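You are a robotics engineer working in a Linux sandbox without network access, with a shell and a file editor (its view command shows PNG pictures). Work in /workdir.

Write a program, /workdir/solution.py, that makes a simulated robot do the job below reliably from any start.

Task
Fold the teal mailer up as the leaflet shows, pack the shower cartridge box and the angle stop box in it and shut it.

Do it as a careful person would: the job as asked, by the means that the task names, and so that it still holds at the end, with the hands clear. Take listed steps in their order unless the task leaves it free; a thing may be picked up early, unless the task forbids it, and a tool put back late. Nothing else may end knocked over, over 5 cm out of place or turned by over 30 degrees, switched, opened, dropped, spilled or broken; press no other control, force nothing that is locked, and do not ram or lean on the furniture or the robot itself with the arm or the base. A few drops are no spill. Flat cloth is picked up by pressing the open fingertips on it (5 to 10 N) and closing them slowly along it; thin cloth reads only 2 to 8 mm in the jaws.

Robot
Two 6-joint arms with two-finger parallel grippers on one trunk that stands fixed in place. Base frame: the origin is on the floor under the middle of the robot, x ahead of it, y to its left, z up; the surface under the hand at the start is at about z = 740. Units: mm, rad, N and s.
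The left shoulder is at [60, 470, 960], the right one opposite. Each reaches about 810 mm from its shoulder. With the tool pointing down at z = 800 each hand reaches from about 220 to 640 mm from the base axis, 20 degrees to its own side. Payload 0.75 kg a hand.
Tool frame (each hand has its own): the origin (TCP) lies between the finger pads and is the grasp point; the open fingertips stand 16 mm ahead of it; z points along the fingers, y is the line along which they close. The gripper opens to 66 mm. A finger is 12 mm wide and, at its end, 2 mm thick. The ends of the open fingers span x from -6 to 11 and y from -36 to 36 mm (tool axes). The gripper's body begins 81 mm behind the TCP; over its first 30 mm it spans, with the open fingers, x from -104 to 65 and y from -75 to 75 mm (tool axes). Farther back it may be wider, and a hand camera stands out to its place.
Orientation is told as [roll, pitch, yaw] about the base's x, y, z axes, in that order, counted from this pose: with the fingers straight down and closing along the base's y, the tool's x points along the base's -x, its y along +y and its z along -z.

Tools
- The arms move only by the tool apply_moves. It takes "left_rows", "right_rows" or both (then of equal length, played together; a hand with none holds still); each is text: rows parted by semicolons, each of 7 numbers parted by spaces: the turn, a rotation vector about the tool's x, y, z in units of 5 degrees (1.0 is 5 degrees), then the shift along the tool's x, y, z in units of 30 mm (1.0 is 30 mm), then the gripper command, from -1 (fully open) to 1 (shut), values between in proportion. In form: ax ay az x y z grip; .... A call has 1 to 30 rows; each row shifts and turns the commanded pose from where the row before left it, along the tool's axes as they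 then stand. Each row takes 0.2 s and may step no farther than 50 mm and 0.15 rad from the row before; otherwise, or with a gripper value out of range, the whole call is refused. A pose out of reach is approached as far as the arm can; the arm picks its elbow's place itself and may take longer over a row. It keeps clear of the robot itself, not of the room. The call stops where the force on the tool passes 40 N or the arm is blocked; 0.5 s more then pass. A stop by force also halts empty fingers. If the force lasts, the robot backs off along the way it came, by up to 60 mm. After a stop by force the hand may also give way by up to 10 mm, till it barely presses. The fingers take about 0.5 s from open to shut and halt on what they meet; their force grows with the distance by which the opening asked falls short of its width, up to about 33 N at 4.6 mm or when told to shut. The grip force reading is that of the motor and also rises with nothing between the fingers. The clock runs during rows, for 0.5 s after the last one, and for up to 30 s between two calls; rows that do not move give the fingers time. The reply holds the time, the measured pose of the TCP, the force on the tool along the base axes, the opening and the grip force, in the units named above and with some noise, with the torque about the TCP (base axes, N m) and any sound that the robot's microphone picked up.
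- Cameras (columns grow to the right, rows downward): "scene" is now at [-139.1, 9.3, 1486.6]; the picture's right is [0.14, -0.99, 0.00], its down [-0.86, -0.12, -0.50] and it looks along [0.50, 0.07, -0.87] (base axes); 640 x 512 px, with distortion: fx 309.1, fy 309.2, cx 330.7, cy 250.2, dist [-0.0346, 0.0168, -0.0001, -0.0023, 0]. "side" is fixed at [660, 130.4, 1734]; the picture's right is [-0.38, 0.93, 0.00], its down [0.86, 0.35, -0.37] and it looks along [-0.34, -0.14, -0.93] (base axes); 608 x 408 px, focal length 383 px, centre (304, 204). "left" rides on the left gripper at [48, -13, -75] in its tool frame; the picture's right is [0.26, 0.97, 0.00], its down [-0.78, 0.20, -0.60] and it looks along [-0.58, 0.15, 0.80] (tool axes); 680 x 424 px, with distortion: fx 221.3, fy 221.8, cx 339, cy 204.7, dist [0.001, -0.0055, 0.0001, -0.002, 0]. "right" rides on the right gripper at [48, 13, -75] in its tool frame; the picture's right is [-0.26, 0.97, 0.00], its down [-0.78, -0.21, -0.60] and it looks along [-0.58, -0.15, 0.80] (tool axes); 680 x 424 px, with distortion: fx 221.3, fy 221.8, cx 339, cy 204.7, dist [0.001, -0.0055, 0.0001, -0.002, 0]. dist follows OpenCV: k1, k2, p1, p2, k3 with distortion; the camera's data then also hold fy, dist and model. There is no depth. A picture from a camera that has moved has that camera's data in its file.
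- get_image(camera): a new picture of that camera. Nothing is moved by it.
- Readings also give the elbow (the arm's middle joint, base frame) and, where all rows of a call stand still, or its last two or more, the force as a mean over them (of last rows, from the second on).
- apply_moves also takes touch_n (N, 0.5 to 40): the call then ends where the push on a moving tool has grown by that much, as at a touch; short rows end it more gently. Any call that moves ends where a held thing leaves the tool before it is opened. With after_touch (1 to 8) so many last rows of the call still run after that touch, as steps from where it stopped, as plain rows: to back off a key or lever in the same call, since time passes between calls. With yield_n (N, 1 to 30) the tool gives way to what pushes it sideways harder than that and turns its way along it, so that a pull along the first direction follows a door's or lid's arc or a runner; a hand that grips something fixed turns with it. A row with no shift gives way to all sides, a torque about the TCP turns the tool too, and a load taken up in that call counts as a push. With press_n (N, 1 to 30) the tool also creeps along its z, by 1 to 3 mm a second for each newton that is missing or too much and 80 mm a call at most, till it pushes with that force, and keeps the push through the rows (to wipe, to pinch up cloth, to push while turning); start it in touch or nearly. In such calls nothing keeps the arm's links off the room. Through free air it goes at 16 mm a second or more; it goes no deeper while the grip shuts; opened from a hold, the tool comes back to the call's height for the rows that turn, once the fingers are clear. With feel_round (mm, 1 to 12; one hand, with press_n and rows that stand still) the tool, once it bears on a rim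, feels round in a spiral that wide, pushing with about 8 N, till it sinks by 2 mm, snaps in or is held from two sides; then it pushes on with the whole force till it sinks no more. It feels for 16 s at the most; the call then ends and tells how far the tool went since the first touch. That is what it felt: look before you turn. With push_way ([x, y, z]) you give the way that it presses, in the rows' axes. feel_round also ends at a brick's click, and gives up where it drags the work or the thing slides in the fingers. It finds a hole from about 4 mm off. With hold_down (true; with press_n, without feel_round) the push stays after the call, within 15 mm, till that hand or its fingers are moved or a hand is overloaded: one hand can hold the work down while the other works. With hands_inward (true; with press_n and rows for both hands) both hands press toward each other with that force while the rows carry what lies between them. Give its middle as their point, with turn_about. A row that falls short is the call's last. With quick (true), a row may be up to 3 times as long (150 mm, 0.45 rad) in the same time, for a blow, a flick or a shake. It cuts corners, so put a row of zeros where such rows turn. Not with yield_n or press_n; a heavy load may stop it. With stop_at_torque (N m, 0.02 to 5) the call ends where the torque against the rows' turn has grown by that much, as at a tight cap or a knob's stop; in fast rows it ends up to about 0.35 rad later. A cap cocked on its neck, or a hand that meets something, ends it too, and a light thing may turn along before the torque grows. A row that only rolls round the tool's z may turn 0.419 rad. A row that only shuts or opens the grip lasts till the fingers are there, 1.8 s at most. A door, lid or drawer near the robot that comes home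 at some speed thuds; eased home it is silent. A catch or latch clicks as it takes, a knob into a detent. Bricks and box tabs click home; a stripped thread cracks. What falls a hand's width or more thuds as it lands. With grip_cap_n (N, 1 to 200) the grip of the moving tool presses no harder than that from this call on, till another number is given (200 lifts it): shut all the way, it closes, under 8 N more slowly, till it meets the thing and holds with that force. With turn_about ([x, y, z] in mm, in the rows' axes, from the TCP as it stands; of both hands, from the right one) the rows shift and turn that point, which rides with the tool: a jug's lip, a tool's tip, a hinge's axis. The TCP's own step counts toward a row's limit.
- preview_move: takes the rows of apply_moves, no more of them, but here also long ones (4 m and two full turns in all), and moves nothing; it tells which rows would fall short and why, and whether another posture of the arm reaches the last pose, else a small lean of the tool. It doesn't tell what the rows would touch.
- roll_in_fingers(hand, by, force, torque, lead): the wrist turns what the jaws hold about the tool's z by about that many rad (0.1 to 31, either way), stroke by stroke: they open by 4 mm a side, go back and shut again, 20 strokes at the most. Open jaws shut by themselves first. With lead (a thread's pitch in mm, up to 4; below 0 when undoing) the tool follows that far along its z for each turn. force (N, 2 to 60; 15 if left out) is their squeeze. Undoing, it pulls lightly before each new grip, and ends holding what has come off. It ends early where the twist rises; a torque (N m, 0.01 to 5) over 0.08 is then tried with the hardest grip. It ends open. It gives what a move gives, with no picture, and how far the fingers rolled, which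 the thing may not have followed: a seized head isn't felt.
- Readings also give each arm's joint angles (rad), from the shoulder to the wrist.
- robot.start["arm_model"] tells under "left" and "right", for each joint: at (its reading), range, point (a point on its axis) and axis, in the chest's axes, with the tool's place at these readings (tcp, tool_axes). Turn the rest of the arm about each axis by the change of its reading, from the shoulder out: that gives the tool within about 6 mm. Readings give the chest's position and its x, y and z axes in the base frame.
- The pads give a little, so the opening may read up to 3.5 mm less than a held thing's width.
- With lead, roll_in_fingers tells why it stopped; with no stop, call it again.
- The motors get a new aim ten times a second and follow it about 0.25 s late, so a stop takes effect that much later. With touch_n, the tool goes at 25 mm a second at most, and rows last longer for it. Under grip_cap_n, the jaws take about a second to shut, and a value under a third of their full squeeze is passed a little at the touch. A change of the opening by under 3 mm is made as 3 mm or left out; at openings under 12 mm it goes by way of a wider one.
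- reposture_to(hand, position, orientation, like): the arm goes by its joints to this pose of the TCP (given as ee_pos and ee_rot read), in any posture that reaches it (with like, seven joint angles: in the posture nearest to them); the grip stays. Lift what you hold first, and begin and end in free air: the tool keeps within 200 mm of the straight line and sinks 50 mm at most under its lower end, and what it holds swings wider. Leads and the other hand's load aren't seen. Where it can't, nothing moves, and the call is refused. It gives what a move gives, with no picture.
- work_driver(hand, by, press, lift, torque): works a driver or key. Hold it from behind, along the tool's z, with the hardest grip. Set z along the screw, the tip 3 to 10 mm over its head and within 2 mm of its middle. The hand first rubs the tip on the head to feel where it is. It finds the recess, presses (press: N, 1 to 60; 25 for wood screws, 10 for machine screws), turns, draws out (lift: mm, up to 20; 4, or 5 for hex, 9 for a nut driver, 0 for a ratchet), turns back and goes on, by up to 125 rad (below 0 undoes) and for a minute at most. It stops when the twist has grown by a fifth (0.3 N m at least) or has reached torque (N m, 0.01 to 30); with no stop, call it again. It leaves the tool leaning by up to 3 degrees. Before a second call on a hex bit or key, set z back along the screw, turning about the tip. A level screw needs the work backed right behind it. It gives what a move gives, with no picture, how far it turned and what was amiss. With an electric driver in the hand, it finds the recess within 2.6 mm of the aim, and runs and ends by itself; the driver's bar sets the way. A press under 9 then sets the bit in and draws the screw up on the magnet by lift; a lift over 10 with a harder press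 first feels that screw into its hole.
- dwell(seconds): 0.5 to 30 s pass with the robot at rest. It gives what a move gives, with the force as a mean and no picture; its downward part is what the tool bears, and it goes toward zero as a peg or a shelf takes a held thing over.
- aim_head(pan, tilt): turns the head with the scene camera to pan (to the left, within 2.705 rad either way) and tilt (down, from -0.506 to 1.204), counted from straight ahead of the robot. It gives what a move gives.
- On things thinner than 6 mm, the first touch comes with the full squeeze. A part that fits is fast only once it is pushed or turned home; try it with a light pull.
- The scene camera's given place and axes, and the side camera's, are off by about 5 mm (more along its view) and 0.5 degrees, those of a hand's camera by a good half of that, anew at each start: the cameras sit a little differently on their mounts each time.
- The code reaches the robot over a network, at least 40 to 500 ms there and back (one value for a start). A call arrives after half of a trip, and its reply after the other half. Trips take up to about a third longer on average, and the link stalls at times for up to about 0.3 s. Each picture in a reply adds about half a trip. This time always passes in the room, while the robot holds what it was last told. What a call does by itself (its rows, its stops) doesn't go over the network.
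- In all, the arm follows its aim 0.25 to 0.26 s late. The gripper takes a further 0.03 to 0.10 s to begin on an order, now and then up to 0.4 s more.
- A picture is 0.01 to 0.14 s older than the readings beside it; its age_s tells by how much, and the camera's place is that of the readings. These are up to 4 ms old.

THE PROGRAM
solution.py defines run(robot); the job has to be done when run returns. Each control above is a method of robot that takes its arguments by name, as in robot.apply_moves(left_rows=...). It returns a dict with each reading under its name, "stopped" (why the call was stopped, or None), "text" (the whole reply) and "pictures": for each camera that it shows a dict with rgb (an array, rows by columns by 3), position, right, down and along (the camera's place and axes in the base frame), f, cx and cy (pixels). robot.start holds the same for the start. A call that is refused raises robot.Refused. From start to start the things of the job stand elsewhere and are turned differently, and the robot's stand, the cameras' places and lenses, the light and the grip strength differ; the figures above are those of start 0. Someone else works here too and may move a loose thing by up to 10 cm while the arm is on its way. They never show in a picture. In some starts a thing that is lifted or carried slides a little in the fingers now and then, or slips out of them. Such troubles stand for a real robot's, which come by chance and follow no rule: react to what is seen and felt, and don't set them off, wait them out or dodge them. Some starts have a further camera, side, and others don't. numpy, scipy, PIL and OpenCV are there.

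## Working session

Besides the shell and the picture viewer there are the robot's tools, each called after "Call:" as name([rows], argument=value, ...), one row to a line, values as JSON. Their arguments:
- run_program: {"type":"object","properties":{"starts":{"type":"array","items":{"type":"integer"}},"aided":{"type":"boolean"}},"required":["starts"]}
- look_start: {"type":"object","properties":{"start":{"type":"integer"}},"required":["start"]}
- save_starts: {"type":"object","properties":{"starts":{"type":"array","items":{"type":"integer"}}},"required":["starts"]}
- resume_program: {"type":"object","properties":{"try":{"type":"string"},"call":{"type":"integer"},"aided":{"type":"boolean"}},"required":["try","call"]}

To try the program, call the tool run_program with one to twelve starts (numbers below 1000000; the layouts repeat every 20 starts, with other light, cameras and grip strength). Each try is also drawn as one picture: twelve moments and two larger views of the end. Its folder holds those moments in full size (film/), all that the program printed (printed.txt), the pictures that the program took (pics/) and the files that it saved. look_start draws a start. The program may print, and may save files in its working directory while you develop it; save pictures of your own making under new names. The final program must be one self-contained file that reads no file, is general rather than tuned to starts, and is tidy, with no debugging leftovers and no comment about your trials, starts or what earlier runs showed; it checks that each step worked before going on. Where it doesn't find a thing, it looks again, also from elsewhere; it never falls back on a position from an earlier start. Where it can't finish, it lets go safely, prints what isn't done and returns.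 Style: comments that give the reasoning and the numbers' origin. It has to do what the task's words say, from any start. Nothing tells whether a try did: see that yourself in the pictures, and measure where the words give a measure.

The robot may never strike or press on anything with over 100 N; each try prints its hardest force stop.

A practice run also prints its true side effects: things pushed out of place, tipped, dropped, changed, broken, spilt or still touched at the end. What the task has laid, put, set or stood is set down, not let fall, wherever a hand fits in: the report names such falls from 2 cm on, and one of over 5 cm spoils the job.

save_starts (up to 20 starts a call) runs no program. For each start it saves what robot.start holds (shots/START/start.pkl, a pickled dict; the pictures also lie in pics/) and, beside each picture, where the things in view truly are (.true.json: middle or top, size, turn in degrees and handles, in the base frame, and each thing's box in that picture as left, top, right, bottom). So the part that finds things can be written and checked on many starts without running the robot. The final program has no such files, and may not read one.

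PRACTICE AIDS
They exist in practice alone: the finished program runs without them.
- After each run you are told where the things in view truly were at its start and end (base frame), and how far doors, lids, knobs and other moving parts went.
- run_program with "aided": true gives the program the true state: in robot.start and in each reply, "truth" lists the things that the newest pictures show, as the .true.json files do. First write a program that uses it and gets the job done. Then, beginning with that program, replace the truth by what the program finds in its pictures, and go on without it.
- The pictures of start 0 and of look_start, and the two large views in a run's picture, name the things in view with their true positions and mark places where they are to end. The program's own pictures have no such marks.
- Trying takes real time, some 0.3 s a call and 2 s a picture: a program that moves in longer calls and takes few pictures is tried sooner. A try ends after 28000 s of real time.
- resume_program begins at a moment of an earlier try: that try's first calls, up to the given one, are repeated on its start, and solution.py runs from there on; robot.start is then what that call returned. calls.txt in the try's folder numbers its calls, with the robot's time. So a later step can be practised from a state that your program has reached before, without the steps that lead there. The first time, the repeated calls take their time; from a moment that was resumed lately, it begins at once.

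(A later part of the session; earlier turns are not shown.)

Call:
resume_program(try="020_start6", call=96, aided=true)

```text
start 6: the program ran to its end; ended at 250 s after 58 calls; force stops 0; side effects: none; picture: runs/025_start6/film.png
truly, at the start (base frame, mm): teal mailer middle [391.0, -81.0, 741.0], turned -11.0 degrees; shower cartridge box middle [489.0, 262.0, 757.0], turned -20.0 degrees; teal mailer inside top [392.0, -77.0, 743.0], turned -11.0 degrees; angle stop box middle [365.0, -397.0, 756.0], turned -121.0 degrees; teal mailer left lid wing middle [322.0, 89.0, 741.0], turned to 0.0 degrees (shut 90.0, open 0.0); teal mailer lid middle [420.0, 69.0, 741.0], turned to -0.0 degrees (shut 90.0, open 0.0); teal mailer left back ear middle [295.0, 15.0, 741.0], turned to 0.0 degrees (shut 90.0, open 0.0); teal mailer tuck flap middle [434.0, 139.0, 741.0], turned to -0.0 degrees (shut 90.0, open 0.0); teal mailer back wall middle [406.0, -5.0, 741.0], turned to -0.0 degrees (shut 90.0, open 0.0); teal mailer left outer wall middle [274.0, -58.0, 741.0], turned to -0.0 degrees (shut 90.0, open 0.0); teal mailer left wall top middle [246.0, -53.0, 741.0], turned to -0.0 degrees (shut 90.0, open 0.0); teal mailer right lid wing middle [519.0, 51.0, 741.0], turned to 0.0 degrees (shut 90.0, open 0.0); teal mailer left inner wall middle [219.0, -48.0, 741.0], turned to -0.0 degrees (shut 90.0, open 0.0); teal mailer right back ear middle [516.0, -27.0, 741.0], turned to 0.0 degrees (shut 90.0, open 0.0); teal mailer left front ear middle [267.0, -134.0, 741.0], turned to -0.0 degrees (shut 90.0, open 0.0); teal mailer front wall middle [377.0, -156.0, 741.0], turned to 0.0 degrees (shut 90.0, open 0.0)
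truly, at the end (base frame, mm): teal mailer middle [394.0, -84.0, 742.0], turned -3.0 degrees; shower cartridge box middle [489.0, 262.0, 757.0], turned -20.0 degrees; teal mailer inside top [394.0, -80.0, 743.0], turned -3.0 degrees; angle stop box middle [365.0, -397.0, 756.0], turned -121.0 degrees; teal mailer front wall middle [389.0, -161.0, 742.0], turned to 0.8 degrees (shut 90.0, open 0.0); teal mailer left front ear middle [277.0, -153.0, 742.0], turned to 0.0 degrees (shut 90.0, open 0.0); teal mailer back wall middle [398.0, -7.0, 742.0], turned to -0.0 degrees (shut 90.0, open 0.0); teal mailer left outer wall middle [275.0, -77.0, 742.0], turned to 0.0 degrees (shut 90.0, open 0.0); teal mailer left back ear middle [286.0, -2.0, 742.0], turned to 0.0 degrees (shut 90.0, open 0.0); teal mailer left wall top middle [246.0, -76.0, 742.0], turned to -0.0 degrees (shut 90.0, open 0.0); teal mailer right front ear middle [501.0, -166.0, 742.0], turned to 0.0 degrees (shut 90.0, open 0.0); teal mailer left inner wall middle [218.0, -74.0, 742.0], turned to -0.0 degrees (shut 90.0, open 0.0); teal mailer lid middle [402.0, 68.0, 741.0], turned to 0.0 degrees (shut 90.0, open 0.0); teal mailer right outer wall middle [513.0, -91.0, 742.0], turned to 0.1 degrees (shut 90.0, open 0.0); teal mailer left lid wing middle [302.0, 75.0, 742.0], turned to 0.0 degrees (shut 90.0, open 0.0); teal mailer right back ear middle [510.0, -15.0, 742.0], turned to 0.0 degrees (shut 90.0, open 0.0)
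truly, parts that move: teal mailer left lid wing turns from 90 (shut) to 0 (open) degrees: 0 at the start, 0 to 0 on the way, 0 at the end; teal mailer lid turns from 90 (shut) to 0 (open) degrees: -0 at the start, -0 to -0 on the way, 0 at the end; teal mailer left back ear turns from 90 (shut) to 0 (open) degrees: 0 at the start, 0 to 0 on the way, 0 at the end; teal mailer tuck flap turns from 90 (shut) to 0 (open) degrees: -0 at the start, -0 to -0 on the way, 0 at the end; teal mailer back wall turns from 90 (shut) to 0 (open) degrees: -0 at the start, -0 to -0 on the way, -0 at the end; teal mailer left outer wall turns from 90 (shut) to 0 (open) degrees: -0 at the start, -0 to -0 on the way, 0 at the end; teal mailer left wall top turns from 90 (shut) to 0 (open) degrees: -0 at the start, -0 to -0 on the way, -0 at the end; teal mailer right lid wing turns from 90 (shut) to 0 (open) degrees: 0 at the start, 0 to 0 on the way, 0 at the end
d60 s15 down10 T5 H0: was 0.0 in-0.2 z1.9 a-0.0 F[ -5.2 -16.5  14.7] ->0.0
d68 s15 down10 T5 H0: was 0.0 in-1.0 z1.4 a-0.0 F[ -2.6 -14.6  10.3] ->0.0
d78 s0 down4 T6 H6: was 0.0 in-0.8 z3.2 a2.1 F[ 1.9 -6.4 -5. ] ->1.2
d50 s0 down5 T5 H0: was 1.2 in-0.6 z2.3 a1.1 F[-1.6 -8.8  2.7] ->1.1
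d50 s15 down5 T5 H0: was 1.1 in-0.4 z2.2 a1.1 F[ -1.4 -10.7   7. ] ->1.1
d57 s0 down5 T5 H0: was 1.1 in0.2 z2.2 a1.1 F[ -0.8 -11.2   6.7] ->1.0
d57 s15 down5 T5 H0: was 1.0 in-1.1 z2.2 a1.0 F[ -2.4 -11.8   7.9] ->1.1
d64 s0 down5 T5 H0: was 1.1 in0.2 z2.0 a0.9 F[ -3.  -11.5   7.2] ->0.9
d64 s15 down5 T5 H0: was 0.9 in-0.8 z1.7 a0.9 F[ -1.9 -11.1   4.8] ->0.9
d71 s15 down5 T5 H0: was 0.9 in-0.7 z1.4 a0.8 F[ -1.1 -11.6   6. ] ->0.8
d43 s15 down5 T5 H0: was 0.8 in-1.0 z2.4 a0.8 F[ -2.1 -11.3   8.3] ->0.8
END 154 front=1 M=(394 -84 742 y-3 t0)
```

```bash
cd /workdir; ls; ls dev runs; wc -l dev/*.py; cat mk.sh
```

```text
__pycache__
dev
dry.py
mk.sh
old
pics
runs
sheet.py
shots
solution.py
start0
tools.py
dev:
a_math.py
b_model.py
c_arm.py
d_sight.py
e_bot.py
f_job.py
lib.py
vis.py
x1.py
x10.py
x11.py
x2.py
x3.py
x4.py
x5.py
x6.py
x7.py
x8.py
x9.py
z_debug.py

runs:
002_start0
003_start6
004_start6
005_start6
006_start6
007_start6
008_start6
009_start6
010_start6
011_start6
012_start6
013_start5
013_start6
014_start5
015_start6
016_start6
017_start6
018_start6
019_start6
020_start6
021_start6
022_start6
023_start6
024_start6
025_start6
   66 dev/a_math.py
   75 dev/b_model.py
  208 dev/c_arm.py
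  255 dev/d_sight.py
   53 dev/e_bot.py
  149 dev/f_job.py
  192 dev/lib.py
  112 dev/vis.py
   17 dev/x1.py
   31 dev/x10.py
   29 dev/x11.py
   23 dev/x2.py
    9 dev/x3.py
    5 dev/x4.py
   25 dev/x5.py
   30 dev/x6.py
   27 dev/x7.py
   25 dev/x8.py
   31 dev/x9.py
   70 dev/z_debug.py
 1432 total
#!/bin/bash
# mk.sh dev/x.py [run call]   (x.py defines main(b))
cd /workdir; cat dev/[a-z]_*.py $1 > solution.py
if [ -n "$2" ]; then python3 - "$2" "$3" <<'PY' >> solution.py
import sys,pickle,base64
sys.path.insert(0,'/workdir')
from tools import snaps
print('SNAP=%r'%base64.b64encode(pickle.dumps(snaps(sys.argv[1])[int(sys.argv[2])])))
PY
fi
python3 -m py_compile solution.py
```

```bash
cd /workdir; cat dev/a_math.py dev/b_model.py dev/c_arm.py
```

```text
import cv2
import numpy as np
from scipy.spatial.transform import Rotation

EX, EY, EZ = np.eye(3)
TABLE = 740.0


class Trouble(Exception):
    """A step did not work out."""


class OutOfReach(Trouble):
    """The arm cannot take a pose, or not smoothly."""


def vec(*a):
    return np.array(a, float)


def unit(v):
    return np.asarray(v, float) / np.linalg.norm(v)


def sind(a):
    return np.sin(np.radians(a))


def cosd(a):
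    return np.cos(np.radians(a))


def wrap(a, period=360):
    return (a + period / 2) % period - period / 2


def expm(v):
    return cv2.Rodrigues(np.array(v, float))[0]


def logm(R):
    return Rotation.from_matrix(R).as_rotvec()


def rot(axis, degrees):
    return expm(unit(axis) * np.radians(degrees))


def heading(degrees):
    return vec(cosd(degrees), sind(degrees), 0)


def frame(z, y):
    """Tool axes with the fingers along z, closing as nearly along y as can be."""
    z = unit(z)
    y = unit(y - z * (y @ z))
    return np.c_[np.cross(y, z), y, z]


def slant(way, dip, up):
    """Fingers along the level direction `way`, dipped by `dip` degrees, one above the other.

    up = 1 puts the tool's +y on top, -1 its -y.
    """
    return frame(way * cosd(dip) - EZ * sind(dip), up * (way * sind(dip) + EZ * cosd(dip)))


# ------------------------------------------------------------------ the mailer's shape
# Its own axes: x along the long side, y from the front wall toward the lid, z up, the
# origin under the middle of the floor. The outline is that of the flat blank, in mm.
CARD = 3.0


def both_halves(half):
    return half + [(-x, y) for x, y in half[::-1]]


def strip(x0, x1, y):
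    return [(x0, -y), (x1, -y), (x1, y), (x0, y)]


EAR = [(90, 53.2), (132, 54), (136.2, 58.5), (136.2, 84.5), (113, 98.5), (90, 100.5)]
WING = [(82, 105.5), (97, 112), (109.5, 124.7), (122.8, 148), (122.8, 181.2), (82, 195.8)]
# name: the panel it hangs on, a point of its crease, the way out from there, its outline
PANELS = {
    'floor': (None, (0, 0), (1, 0), strip(-93.3, 93.3, 51.5)),
    'front': ('floor', (0, -51.5), (0, -1), both_halves([(11, -102), (90, -102), (90, -51.5)])),
    'back': ('floor', (0, 51.5), (0, 1), both_halves([(90, 51.5), (90, 102.6)])),
    'lid': ('back', (0, 102.6), (0, 1), both_halves([(82, 102.6), (82, 202.1)])),
    'tuck': ('lid', (0, 202.1), (0, 1),
             both_halves([(76.5, 202.1), (76.5, 224), (74.7, 234), (67, 244), (55, 247)])),
}
END = {1: ' right', -1: ' left'}
for _side, _end in END.items():
    for _name, _parent, _x, _outline in (
            ('front ear', 'front', 90, [(x, -y) for x, y in EAR]),
            ('back ear', 'back', 90, EAR),
            ('wing', 'lid', 82, WING),
            ('outer', 'floor', 93.3, strip(93.3, 144.3, 52.7)),
            ('rim', 'outer' + _end, 144.3, strip(144.3, 151.1, 48.5)),
            ('inner', 'rim' + _end, 151.1, [(151.1, -48.5), (199.8, -45.8), (199.8, 45.8), (151.1, 48.5)])):
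        PANELS[_name + _end] = (_parent, (_side * _x, 0), (_side, 0), [(_side * x, y) for x, y in _outline])
INDEX = {name: i for i, name in enumerate(PANELS)}
CORNERS = [np.array([(x, y, z) for x, y in panel[3] for z in (0, CARD)]) for panel in PANELS.values()]
# CARRIED[i, j]: panel i moves when crease j turns
CARRIED = np.eye(len(PANELS), dtype=bool)
for _name, _panel in PANELS.items():
    if _panel[0]:
        CARRIED[INDEX[_name]] |= CARRIED[INDEX[_panel[0]]]


def outline_samples(spacing=4.0):
    """Panel, place and direction of points along both faces' outlines."""
    found = []
    for i, (_, _, _, outline) in enumerate(PANELS.values()):
        outline = np.array(outline, float)
        for a, b in zip(outline, np.roll(outline, -1, 0)):
            n = max(1, int(np.linalg.norm(b - a) / spacing))
            found += [(i, *(a + (b - a) * (k + 0.5) / n), z, *unit(b - a), 0) for k in range(n) for z in (0, CARD)]
    found = np.array(found)
    # The thumb notch takes 22 mm out of the front wall's edge.
    found = found[(np.abs(found[:, 1]) > 12) | (found[:, 2] > -100)]
    return found[:, 0].astype(int), found[:, 1:4], found[:, 4:]


SAMPLES = outline_samples()


def place_panels(x, y, angles):
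    """Rotation, shift, crease axis and crease point of each panel; angles[0] is the yaw."""
    R, t, axes = [rot(EZ, angles[0])], [vec(x, y, TABLE)], [EZ]
    points = [t[0]]
    for (parent, crease, out, _), angle in zip(list(PANELS.values())[1:], angles[1:]):
        j, crease, axis = INDEX[parent], vec(*crease, CARD / 2), vec(out[1], -out[0], 0)
        turn = rot(axis, angle)
        axes.append(R[j] @ axis)
        points.append(t[j] + R[j] @ crease)
        t.append(t[j] + R[j] @ (crease - turn @ crease))
        R.append(R[j] @ turn)
    return np.array(R), np.array(t), np.array(axes), np.array(points)


# ------------------------------------------------------------------ the arms
JOINTS = [0, 1, 3, 4, 5, 6]  # the third of the seven readings belongs to no joint
# Measured on the arms: how stiff each joint's motor is (N mm/rad), and by how much (rad)
# friction keeps it short of its aim.
STIFFNESS = vec(80, 230, 220, 50, 90, 15) * 1000
STICKING = vec(0.004, 0.0115, 0.0085, 0.004, 0.0035, 0.006)
OPEN = 66.0
TIP = vec(3, 0, 16)  # middle of the shut fingertips, in tool axes
# The finger on the +y side with the jaws shut: a pyramid from the tip to the knuckle, then a post.
FINGER = np.array([(-3, 0, 16), (9, 0, 16), (-3, 2.5, 16), (9, 2.5, 16), (-21, 7, -58), (29, 6, -52),
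                   (29, 20, -52), (24, 27, -60), (-21, 26, -60), (-21, 8, -81), (19, 8, -81),
                   (19, 30, -81), (-21, 30, -81)], float)


def block(xs, ys, zs):
    return np.array([(x, y, z) for x in xs for y in ys for z in zs], float)


# The gripper's body is a cross of the fingers' rail and the camera bracket, then comes the wrist.
BODY = [block((-22, 22), (-75, 75), (-120, -81)), block((-104, 65), (-25, 25), (-140, -65)),
        block((-35, 35), (-35, 35), (-230, -110))]


class Kinematics:
    def __init__(self, start, hand):
        model, chest = start['arm_model'][hand], np.array(start['chest position'], float)
        self.at = np.array(model['at'])[JOINTS]
        self.low, self.high = np.array(model['range'])[JOINTS].T
        self.points = np.array(model['point'], float)[JOINTS] + chest
        self.axes = np.array([unit(model['axis'][j]) for j in JOINTS])
        self.tcp = np.array(model['tcp']) + chest
        self.tool = Rotation.from_matrix(np.array(model['tool_axes']).T).as_matrix()

    def forward(self, q):
        """The TCP, the tool's axes, and each joint's axis and a point on it."""
        R, t, axes, points = np.eye(3), np.zeros(3), [], []
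        for axis, point, turn in zip(self.axes, self.points, q - self.at):
            axes.append(R @ axis)
            points.append(R @ point + t)
            Q = expm(axis * turn)
            t, R = t + R @ (point - Q @ point), R @ Q
        return R @ self.tcp + t, R @ self.tool, np.array(axes), np.array(points)

    def inverse(self, p, R, q):
        """Joint angles near q for a pose, and what is left (mm; turns count at the hand's length)."""
        q = np.array(q, float)
        for _ in range(60):
            now, Q, axes, points = self.forward(q)
            error = np.r_[p - now, logm(R @ Q.T) * 200]
            if np.abs(error).max() < 0.01:
                break
            J = np.r_[np.cross(axes, now - points).T, axes.T * 200]
            step = np.linalg.solve(J.T @ J + np.eye(6) * min(100, error @ error * 0.01 + 1e-3), J.T @ error)
            q += step * min(1, 0.3 / np.abs(step).max())
        return q, np.abs(error).max()

    def posture(self, p, R):
        """The one posture used for a pose: elbow up, wrist bent downward."""
        q = self.inverse(p, R, self.at)[0]
        if q[4] < 0:
            q[3:] = q[3] + np.pi, -q[4], q[5] + np.pi
        return wrap(q, 2 * np.pi)

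    def allows(self, q):
        return bool(((q > self.low + 0.1) & (q < self.high - 0.1)).all())


class Arm:
    """One arm, steered by the true pose (p, R) of a working point `tip` on the tool.

    The motors get that pose's joint angles, less the encoders' offsets that the cameras
    have shown, plus what friction will swallow, plus what it takes to press with `force`.
    """

    def __init__(self, bot, hand):
        self.bot, self.hand = bot, hand
        self.side = -1 if hand == 'left' else 1  # the arm reaches in along side * y
        self.kin = Kinematics(bot.reading, hand)
        self.offsets = np.zeros(6)
        self.tip, self.opening = TIP, OPEN
        # Per joint: a steady lag and the friction's band, learnt from moves through the air.
        self.lag = np.c_[np.zeros(6), STICKING]
        self.lag_cov = np.tile(np.diag([0.003 ** 2, 0.002 ** 2]), (6, 1, 1))
        self.restart()

    def read_pose(self):
        r = self.bot.reading
        turn = Rotation.from_euler('xyz', r[self.hand + '_ee_rot']).as_matrix()
        return np.array(r[self.hand + '_ee_pos'], float), turn @ np.diag([-1.0, 1, -1])

    def read_joints(self, pose=None):
        near = np.array(self.bot.reading[self.hand + '_joint angles'])[JOINTS]
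        return self.kin.inverse(*(pose or self.read_pose()), near)[0]

    def true_pose(self):
        return self.kin.forward(self.read_joints() + self.offsets)[:2]

    def where(self):
        p, R = self.true_pose()
        return p + R @ self.tip

    def gap(self):
        return self.bot.reading[self.hand + '_opening']

    def felt(self):
        return np.array(self.bot.reading[self.hand + '_ft_force'], float)

    def from_here(self):
        """Plan on from where the hand has got to, not from where it was sent."""
        self.q, self.p, self.R = self.read_joints(), self.where(), self.true_pose()[1]

    def restart(self):
        """After a stop the robot takes the measured pose as its command."""
        self.from_here()
        self.sent, self.aim = self.read_pose(), self.q.copy()
        self.force, self.lean, self.give = np.zeros(3), np.zeros(6), np.zeros(6)

    def work_with(self, tip):
        self.p, self.tip = self.p + self.R @ (tip - self.tip), tip

    def command(self, p, R):
        """The rows, mostly one, that take the command to this pose within a row's limits."""
        p0, R0 = self.sent
        self.sent = p, R
        turn, grip = logm(R0.T @ R), np.clip(1 - 2 * self.opening / OPEN, -1, 1)
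        n = int(max(np.linalg.norm(p - p0) / 49, np.linalg.norm(turn) / 0.147)) + 1
        rows = [np.r_[np.degrees(turn) / 5 / n, (p - p0) @ R0 @ expm(turn * i / n) / 30 / n, grip] for i in range(n)]
        return [' '.join('%.5f' % v for v in row) for row in rows]

    def solve(self, p, R, near):
        q, left = self.kin.inverse(p - R @ self.tip, R, near + self.offsets)
        if left > 0.5 or not self.kin.allows(q - self.offsets):
            raise OutOfReach(f'the {self.hand} hand cannot reach {np.round(p)}')
        return q - self.offsets

    def rows(self, way):
        """Rows through the waypoints: dicts that may hold p, R, opening, force, step (mm a row), n (rows)."""
        before, rows = dict(self.__dict__), []
        try:
            for point in way:
                p0, R0, f0 = self.p, self.R, self.force
                p1, R1, f1 = point.get('p', p0), point.get('R', R0), point.get('force', f0)
                self.opening = point.get('opening', self.opening)
                turn = logm(R0.T @ R1)
                # A row may carry the TCP 50 mm and 0.15 rad; the rest is room for the corrections.
                n = int(np.ceil(max(point.get('n', 1), np.linalg.norm(p1 - p0) / point.get('step', 25),
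                                    np.linalg.norm(p1 - p0 - (R1 - R0) @ self.tip) / 34,
                                    np.linalg.norm(turn) / 0.1) - 1e-6))
                for t in np.arange(1, n + 1) / n:
                    rows += self.step_to(p0 + (p1 - p0) * t, R0 @ expm(turn * t), f0 + (f1 - f0) * t)
                self.p, self.R, self.force = p1, R1, f1
        except OutOfReach:
            self.__dict__.update(before)
            raise
        return rows

    def step_to(self, p, R, force):
        q = self.solve(p, R, self.q)
        if np.abs(q - self.q).max() > 0.35:
            raise OutOfReach(f'the {self.hand} wrist would whip round at {np.round(p)}')
        _, _, axes, points = self.kin.forward(q + self.offsets)
        give = np.cross(axes, p - points) @ force / STIFFNESS
        # Friction acts against the way a joint last went; it flips within a milliradian.
        self.lean = np.clip(self.lean + (q - self.q + 0.3 * (give - self.give)) / 0.001, -1, 1)
        self.lag_cov = self.lag_cov + np.diag([np.abs(q - self.q).max() * 0.006 ** 2, 0])
        self.q, self.give = q, give
        self.aim = q + self.lag[:, 0] + self.lean * self.lag[:, 1] + give
        return self.command(*self.kin.forward(self.aim)[:2])

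    def learn(self, q_before):
        """Kalman step for each joint that has just slid to rest in free air."""
        q = self.read_joints()
        for j in range(6):
            if abs(q[j] - q_before[j]) > 0.003 and abs(self.lean[j]) == 1:
                h, P = vec(1, self.lean[j]), self.lag_cov[j]
                gain = P @ h / (h @ P @ h + 0.002 ** 2)
                self.lag[j] += gain * (self.aim[j] - q[j] - h @ self.lag[j])
                P -= np.outer(gain, h @ P)

    def follow(self, way, **options):
        return self.bot.play({self: way}, **options)

    def go(self, **point):
        return self.follow([point])

    def fly(self, way, within=None):
        """Follow the way through free air; with `within`, nudge until that near its end."""
        self.bot.fly({self: way}, within)

    def swing_way(self, p, R, **point):
        """Waypoints that turn all joints evenly, which no wrist singularity can upset."""
        q0, q1 = self.q, self.solve(p, R, self.kin.posture(p - R @ self.tip, R) - self.offsets)
        n = int(np.abs(q1 - q0).max() / 0.055) + 1
        poses = [self.kin.forward(q0 + (q1 - q0) * i / n + self.offsets)[:2] for i in range(1, n + 1)]
        return [dict(point, p=tcp + Q @ self.tip, R=Q, step=40) for tcp, Q in poses]

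    def fingers(self):
        """Corner points of both fingers in the base frame."""
        p, R = self.true_pose()
        return [p + ((FINGER + EY * self.gap() / 2) * vec(1, s, 1)) @ R.T for s in (1, -1)]

    def links(self):
        """Rough convex bodies of the gripper's body, the forearm and the upper arm."""
        p, R, _, points = self.kin.forward(self.read_joints() + self.offsets)
        cube = block(*[(-32, 32)] * 3)
        return [p + part @ R.T for part in BODY] + [np.r_[points[i] + cube, points[j] + cube] for i, j in ((1, 2), (2, 4))]
```

```bash
cd /workdir; cat dev/d_sight.py dev/e_bot.py
```

```text
# ------------------------------------------------------------------ seeing
def look_up(image, uv):
    return cv2.remap(image, uv[..., 0].astype(np.float32), uv[..., 1].astype(np.float32), cv2.INTER_LINEAR)


def camera_pose(picture):
    axes = np.array([picture['right'], picture['down'], picture['along']], float).T
    return np.array(picture['position'], float), Rotation.from_matrix(axes).as_matrix()


class View:
    """A picture freed of lens distortion, with its camera's pose."""

    def __init__(self, camera, picture):
        self.camera = camera
        self.given = self.p, self.R = camera_pose(picture)
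        self.f, self.c = vec(picture['f'], picture.get('fy', picture['f'])), vec(picture['cx'], picture['cy'])
        K = np.array([[self.f[0], 0, self.c[0]], [0, self.f[1], self.c[1]], [0, 0, 1]])
        dist = np.array(picture.get('dist', np.zeros(5)), float)
        self.rgb = cv2.undistort(np.ascontiguousarray(picture['rgb'], np.uint8), K, dist)
        self.shape = self.rgb.shape[:2]
        inside = cv2.undistort(np.full(self.shape, 255, np.uint8), K, dist)
        self.usable = (cv2.erode(inside, np.ones((3, 3), np.uint8), borderValue=0) > 250).astype(np.float32)
        self.soft = cv2.GaussianBlur(self.rgb.astype(np.float32), (0, 0), 0.7)
        red, green = self.soft[..., 0], self.soft[..., 1]
        # About +0.3 on the card, -0.2 on wood and 0 on the robot, in light and in shade.
        self.teal = (green - red) / (green + red + 12)

    def local(self, P):
        return (P - self.p) @ self.R

    def pixel(self, P):
        Q = self.local(P)
        return Q[..., :2] / np.maximum(Q[..., 2:], 5) * self.f + self.c

    def at_height(self, uv, z):
        rays = np.c_[(np.reshape(uv, (-1, 2)) - self.c) / self.f, np.ones(np.size(uv) // 2)] @ self.R.T
        return self.p + rays * (z - self.p[2]) / rays[:, 2:]

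    def cover(self, bodies):
        """Mask of the pixels that these convex bodies cover."""
        mask, near = np.zeros(self.shape, np.uint8), 8
        for corners in bodies:
            Q = self.local(corners)
            behind, ahead = Q[Q[:, 2] < near, None], Q[None, Q[:, 2] >= near]
            if ahead.size:
                cut = behind + (ahead - behind) * (near - behind[..., 2:]) / (ahead - behind)[..., 2:]
                Q = np.r_[ahead[0], cut.reshape(-1, 3)]
                outline = cv2.convexHull(((Q[:, :2] / Q[:, 2:] * self.f + self.c) * 16).astype(np.int32))
                cv2.fillConvexPoly(mask, outline, 1, cv2.LINE_8, 4)
        return mask

    def ignore(self, bodies, margin):
        self.usable[cv2.dilate(self.cover(bodies), np.ones((2 * margin + 1,) * 2, np.uint8)) > 0] = 0

    def silhouette(self, R, t):
        """Samples on the posed mailer's silhouette: panel, place, pixel and outward normal."""
        panel, P, along = SAMPLES
        P, along = np.einsum('nij,nj->ni', R[panel], P) + t[panel], np.einsum('nij,nj->ni', R[panel], along)
        uv = self.pixel(P)
        d = self.pixel(P + along * 0.1) - uv
        normal = np.c_[d[:, 1], -d[:, 0]] / (np.linalg.norm(d, axis=1, keepdims=True) + 1e-9)
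        mask = self.cover([c @ Q.T + p for c, Q, p in zip(CORNERS, R, t)]).astype(np.float32)
        drop = look_up(mask, uv[:, None] + normal[:, None] * vec(-4, -2, 2, 4)[:, None]) @ vec(1, 1, -1, -1)
        keep = (np.abs(drop) > 1.7) & (self.local(P)[:, 2] > 15) & (look_up(self.usable, uv[:, None])[:, 0] > 0.99)
        return panel[keep], P[keep], uv[keep], (normal * np.sign(drop)[:, None])[keep]

    def edge_offsets(self, uv, normal, reach):
        """How far along each normal the nearest end of the teal lies (nan if none within reach)."""
        if not len(uv):
            return np.zeros(0)
        steps = np.arange(-reach - 4, reach + 5.0)
        line = uv[:, None] + normal[:, None] * steps[:, None]
        teal, usable = look_up(self.teal, line), look_up(self.usable, line) > 0.99
        i = np.arange(4, len(steps) - 5)
        inner, outer = np.minimum(teal[:, i - 2], teal[:, i - 3]), np.maximum(teal[:, i + 3], teal[:, i + 4])
        half = (inner + outer) / 2
        edge = ((inner > 0.06) & (outer < 0) & (inner - outer > 0.14) & (teal[:, i] >= half)
                & (teal[:, i + 1] < half) & usable[:, i - 3] & usable[:, i + 4])
        offset = np.where(edge, steps[i] + (teal[:, i] - half) / np.maximum(teal[:, i] - teal[:, i + 1], 1e-3), 1e9)
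        offset = offset[np.arange(len(uv)), np.abs(offset).argmin(1)]
        return np.where(offset < 1e8, offset, np.nan)


class Sight:
    """A Kalman filter over all that the pictures tell.

    Its state (mm, degrees): per arm six encoder offsets and the hand camera's error on its
    mount; the head camera's error; the mailer's x, y, yaw and its sixteen crease angles.
    """
    FIRST = {'left': 0, 'right': 12, 'scene': 24}
    XY, ANGLES = 30, 32

    def __init__(self, bot):
        self.bot = bot
        # The maker's figures: tips 2 to 6 degrees off, mostly at the wrist; the head camera
        # 5 mm and 0.5 degrees off, a hand camera a good half of that.
        arm = [1, 0.6, 0.6, 3, 2, 2] + [3] * 3 + [0.3] * 3
        self.x = np.zeros(self.ANGLES + len(PANELS))
        self.P = np.diag(np.r_[arm, arm, [6] * 3, [0.5] * 3, [0.01] * (2 + len(PANELS))] ** 2)
        self.mounts = {}
        for arm in bot.arms:
            (p, R), (cp, cR) = arm.read_pose(), camera_pose(bot.reading['pictures'][arm.hand])
            self.mounts[arm.hand] = R.T @ (cp - p), R.T @ cR

    # --- the mailer as now believed
    def centre(self):
        return vec(*self.x[self.XY:self.ANGLES], TABLE)

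    def yaw(self):
        return self.x[self.ANGLES]

    def axes(self):
        return rot(EZ, self.yaw()).T

    def point(self, x, y, z):
        return self.centre() + vec(x, y, z) @ self.axes()

    def angle(self, panel):
        return self.x[self.ANGLES + INDEX[panel]]

    def panels(self, x=None):
        x = self.x if x is None else x
        return place_panels(x[self.XY], x[self.XY + 1], x[self.ANGLES:])

    def posed(self, panel, point, angles):
        """Where a point of the blank would be at these crease angles, and its panel's rotation."""
        x = self.x.copy()
        for name, angle in angles.items():
            x[self.ANGLES + INDEX[name]] = angle
        R, t = (part[INDEX[panel]] for part in self.panels(x)[:2])
        return R @ point + t, R

    def reset(self, i, value, spread):
        self.P[i, :] = self.P[:, i] = 0
        self.x[i], self.P[i, i] = value, spread ** 2

    def expect(self, panel, angle, spread):
        self.reset(self.ANGLES + INDEX[panel], angle, spread)

    def expect_place(self, p, yaw, mm, degrees):
        self.reset(self.XY, p[0], mm)
        self.reset(self.XY + 1, p[1], mm)
        self.expect('floor', yaw, degrees)

    def loosen(self, mm, degrees):
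        i = np.arange(self.XY, self.ANGLES + 1)
        self.P[i, i] += vec(mm, mm, degrees) ** 2

    # --- pictures
    def view(self, camera):
        view = View(camera, self.bot.picture(camera))
        if camera != 'scene':
            shift, turn = self.mounts[camera]
            tool = view.R @ turn.T
            view.joints = self.bot.arm(camera).read_joints((view.p - tool @ shift, tool))
        self.aim(view, self.x)
        for arm in self.bot.arms:
            view.ignore(*((arm.fingers(), 8) if arm.hand == camera else (arm.fingers() + arm.links(), 3)))
        return view

    def aim(self, view, x):
        """Pose the view's camera for state x; returns how its shift and turn (rad) follow x."""
        i, B = self.FIRST[view.camera], np.zeros((6, len(x)))
        if view.camera == 'scene':
            tool, (p, R) = np.eye(3), view.given
        else:
            tcp, tool, axes, points = self.bot.arm(view.camera).kin.forward(view.joints + np.radians(x[i:i + 6]))
            shift, turn = self.mounts[view.camera]
            p, R = tcp + tool @ shift, tool @ turn
            B[:, i:i + 6] = np.radians(np.r_[np.cross(axes, p - points).T, axes.T])
            i += 6
        view.p, view.R = p + tool @ x[i:i + 3], expm(tool @ np.radians(x[i + 3:i + 6])) @ R
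        B[:3, i:i + 3], B[3:, i + 3:i + 6] = tool, np.radians(tool)
        return B

    def match(self, view, x, reach):
        """Offsets (px) from the model's silhouette to the teal's edge, and how they follow x."""
        B = self.aim(view, x)
        R, t, axes, points = self.panels(x)
        panel, P, uv, normal = view.silhouette(R, t)
        offset = view.edge_offsets(uv, normal, reach)
        C, n = view.local(P), normal * view.f
        pull = np.c_[n, -(n * C[:, :2]).sum(1) / C[:, 2]] / C[:, 2:] @ view.R.T
        J = -np.c_[pull, np.cross(P - view.p, pull)] @ B
        J[:, self.XY:self.ANGLES] = pull[:, :2]
        J[:, self.ANGLES:] = np.radians(np.einsum('nj,nkj->nk', pull, np.cross(axes, P[:, None] - points))) * CARRIED[panel]
        return offset, J, uv, panel

    def fit(self, views, x, reaches):
        """Robust Gauss-Newton from x, with a shrinking search; returns state, information, fitting share."""
        prior = information = np.linalg.inv(self.P)
        for reach in reaches:
            found = [self.match(view, x, reach) for view in views]
            offset, J = np.concatenate([f[0] for f in found]), np.concatenate([f[1] for f in found])
            offset, J = offset[np.isfinite(offset)], J[np.isfinite(offset)]
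            step, scale = np.zeros(len(x)), max(reach / 4, 1)
            for _ in range(4):
                # Neighbouring samples err alike, so four of them count as one.
                weight = 1 / (1 + ((offset - J @ step) / scale) ** 2) ** 2 / scale ** 2 / 4
                information = J.T @ (J * weight[:, None]) + prior
                step = np.linalg.solve(information, J.T @ (weight * offset) + prior @ (self.x - x))
            x = x + step
        offset = np.concatenate([self.match(view, x, 3)[0] for view in views])
        hits = int((np.abs(offset) < 1.5).sum())
        return x, information, hits, hits / max(len(offset), 1)

    def update(self, views, tries=1, share=0.5):
        """Take the views in, if the model comes to fit that share of their silhouettes."""
        spread = np.linalg.cholesky(self.P)
        best, random = None, np.random.default_rng(0)
        for i in range(tries):
            start = self.x + (spread @ random.normal(size=len(self.x)) if i else 0)
            x, information, hits, fitting = self.fit(views, start, (30, 20, 12, 8, 5, 4, 3, 3))
            score = hits * fitting - (x - self.x) @ np.linalg.solve(self.P, x - self.x)
            if best is None or score > best[0]:
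                best = score, x, information, hits, fitting
            if fitting > 0.85:
                break
        _, x, information, hits, fitting = best
        self.bot.debug_fit(views, x, hits, fitting)
        good = fitting >= share and hits >= 40
        if good:
            self.x, self.P = x, np.linalg.inv(information)
            self.P = (self.P + self.P.T) / 2
            for arm in self.bot.arms:
                i = self.FIRST[arm.hand]
                arm.offsets = np.radians(x[i:i + 6])
        for view in views:
            self.aim(view, self.x)
        return good

    def look(self, *cameras, **options):
        return self.update([self.view(camera) for camera in cameras], **options)

    def find_blank(self):
        """Search the head camera's picture, seen from above, for the flat blank at any yaw."""
        view, cell = self.view('scene'), 4.0
        xs, ys = np.arange(-40, 900, cell), np.arange(-600, 600, cell)
        grid = np.stack(np.broadcast_arrays(xs[:, None], ys[None], TABLE + CARD), -1)
        teal = np.clip(look_up(view.teal, view.pixel(grid)), -0.15, 0.15)
        best, half = (-np.inf,), 66  # the blank reaches 257 mm from its origin
        for yaw in range(0, 360, 4):
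            shape = np.zeros((2 * half + 1,) * 2, np.uint8)
            for corners in CORNERS:
                cells = (corners @ rot(EZ, yaw).T)[:, 1::-1] / cell + half
                cv2.fillConvexPoly(shape, cv2.convexHull((cells * 16).astype(np.int32)), 1, cv2.LINE_8, 4)
            # Teal inside counts for it, teal in a band around it against it.
            template = 2.0 * shape - cv2.dilate(shape, np.ones((9, 9), np.uint8))
            _, score, _, (j, i) = cv2.minMaxLoc(cv2.matchTemplate(teal, template.astype(np.float32), cv2.TM_CCORR))
            best = max(best, (score, xs[i + half], ys[j + half], yaw))
        self.expect_place(best[1:3], best[3], 15, 4)
        return self.update([view], share=0.4)


# ------------------------------------------------------------------ the robot as a whole
class Bot:
    def __init__(self, robot):
        self.robot, self.reading = robot, robot.start
        self.arms = self.left, self.right = Arm(self, 'left'), Arm(self, 'right')
        self.sight = Sight(self)

    def arm(self, hand):
        return self.left if hand == 'left' else self.right

    def call(self, control, **arguments):
        reply = getattr(self.robot, control)(**arguments)
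        if 'left_ee_pos' in reply:
            self.reading = reply
        return reply

    def picture(self, camera):
        return self.call('get_image', camera=camera)['pictures'][camera]

    def play(self, ways, **options):
        """Take each arm along its way, together. False if the robot stopped short."""
        before = {arm: dict(arm.__dict__) for arm in ways}
        try:
            rows = {arm: arm.rows(way) for arm, way in ways.items()}
        except OutOfReach:
            for arm in ways:
                arm.__dict__.update(before[arm])
            raise
        count = max(map(len, rows.values()))
        for arm in rows:
            rows[arm] += arm.command(*arm.sent) * (count - len(rows[arm]))
        for i in range(0, count, 30):
            reply = self.call('apply_moves', **{arm.hand + '_rows': ';'.join(rows[arm][i:i + 30]) for arm in rows}, **options)
            if reply['stopped'] or 'short' in reply['text']:
                for arm in rows:
                    arm.restart()
                return False
        return True

    def fly(self, ways, within=None):
        for _ in range(4):
            before = {arm: arm.read_joints() for arm in ways}
            if not self.play({arm: [dict(way[0], force=np.zeros(3))] + way[1:] for arm, way in ways.items()}):
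                raise Trouble('a hand met something on its way')
            for arm in ways:
                arm.learn(before[arm])
            ways = {arm: [{}] for arm in ways if within and np.linalg.norm(arm.where() - arm.p) > within}
            if not ways:
                break
            for arm in ways:
                arm.q = arm.read_joints()
```

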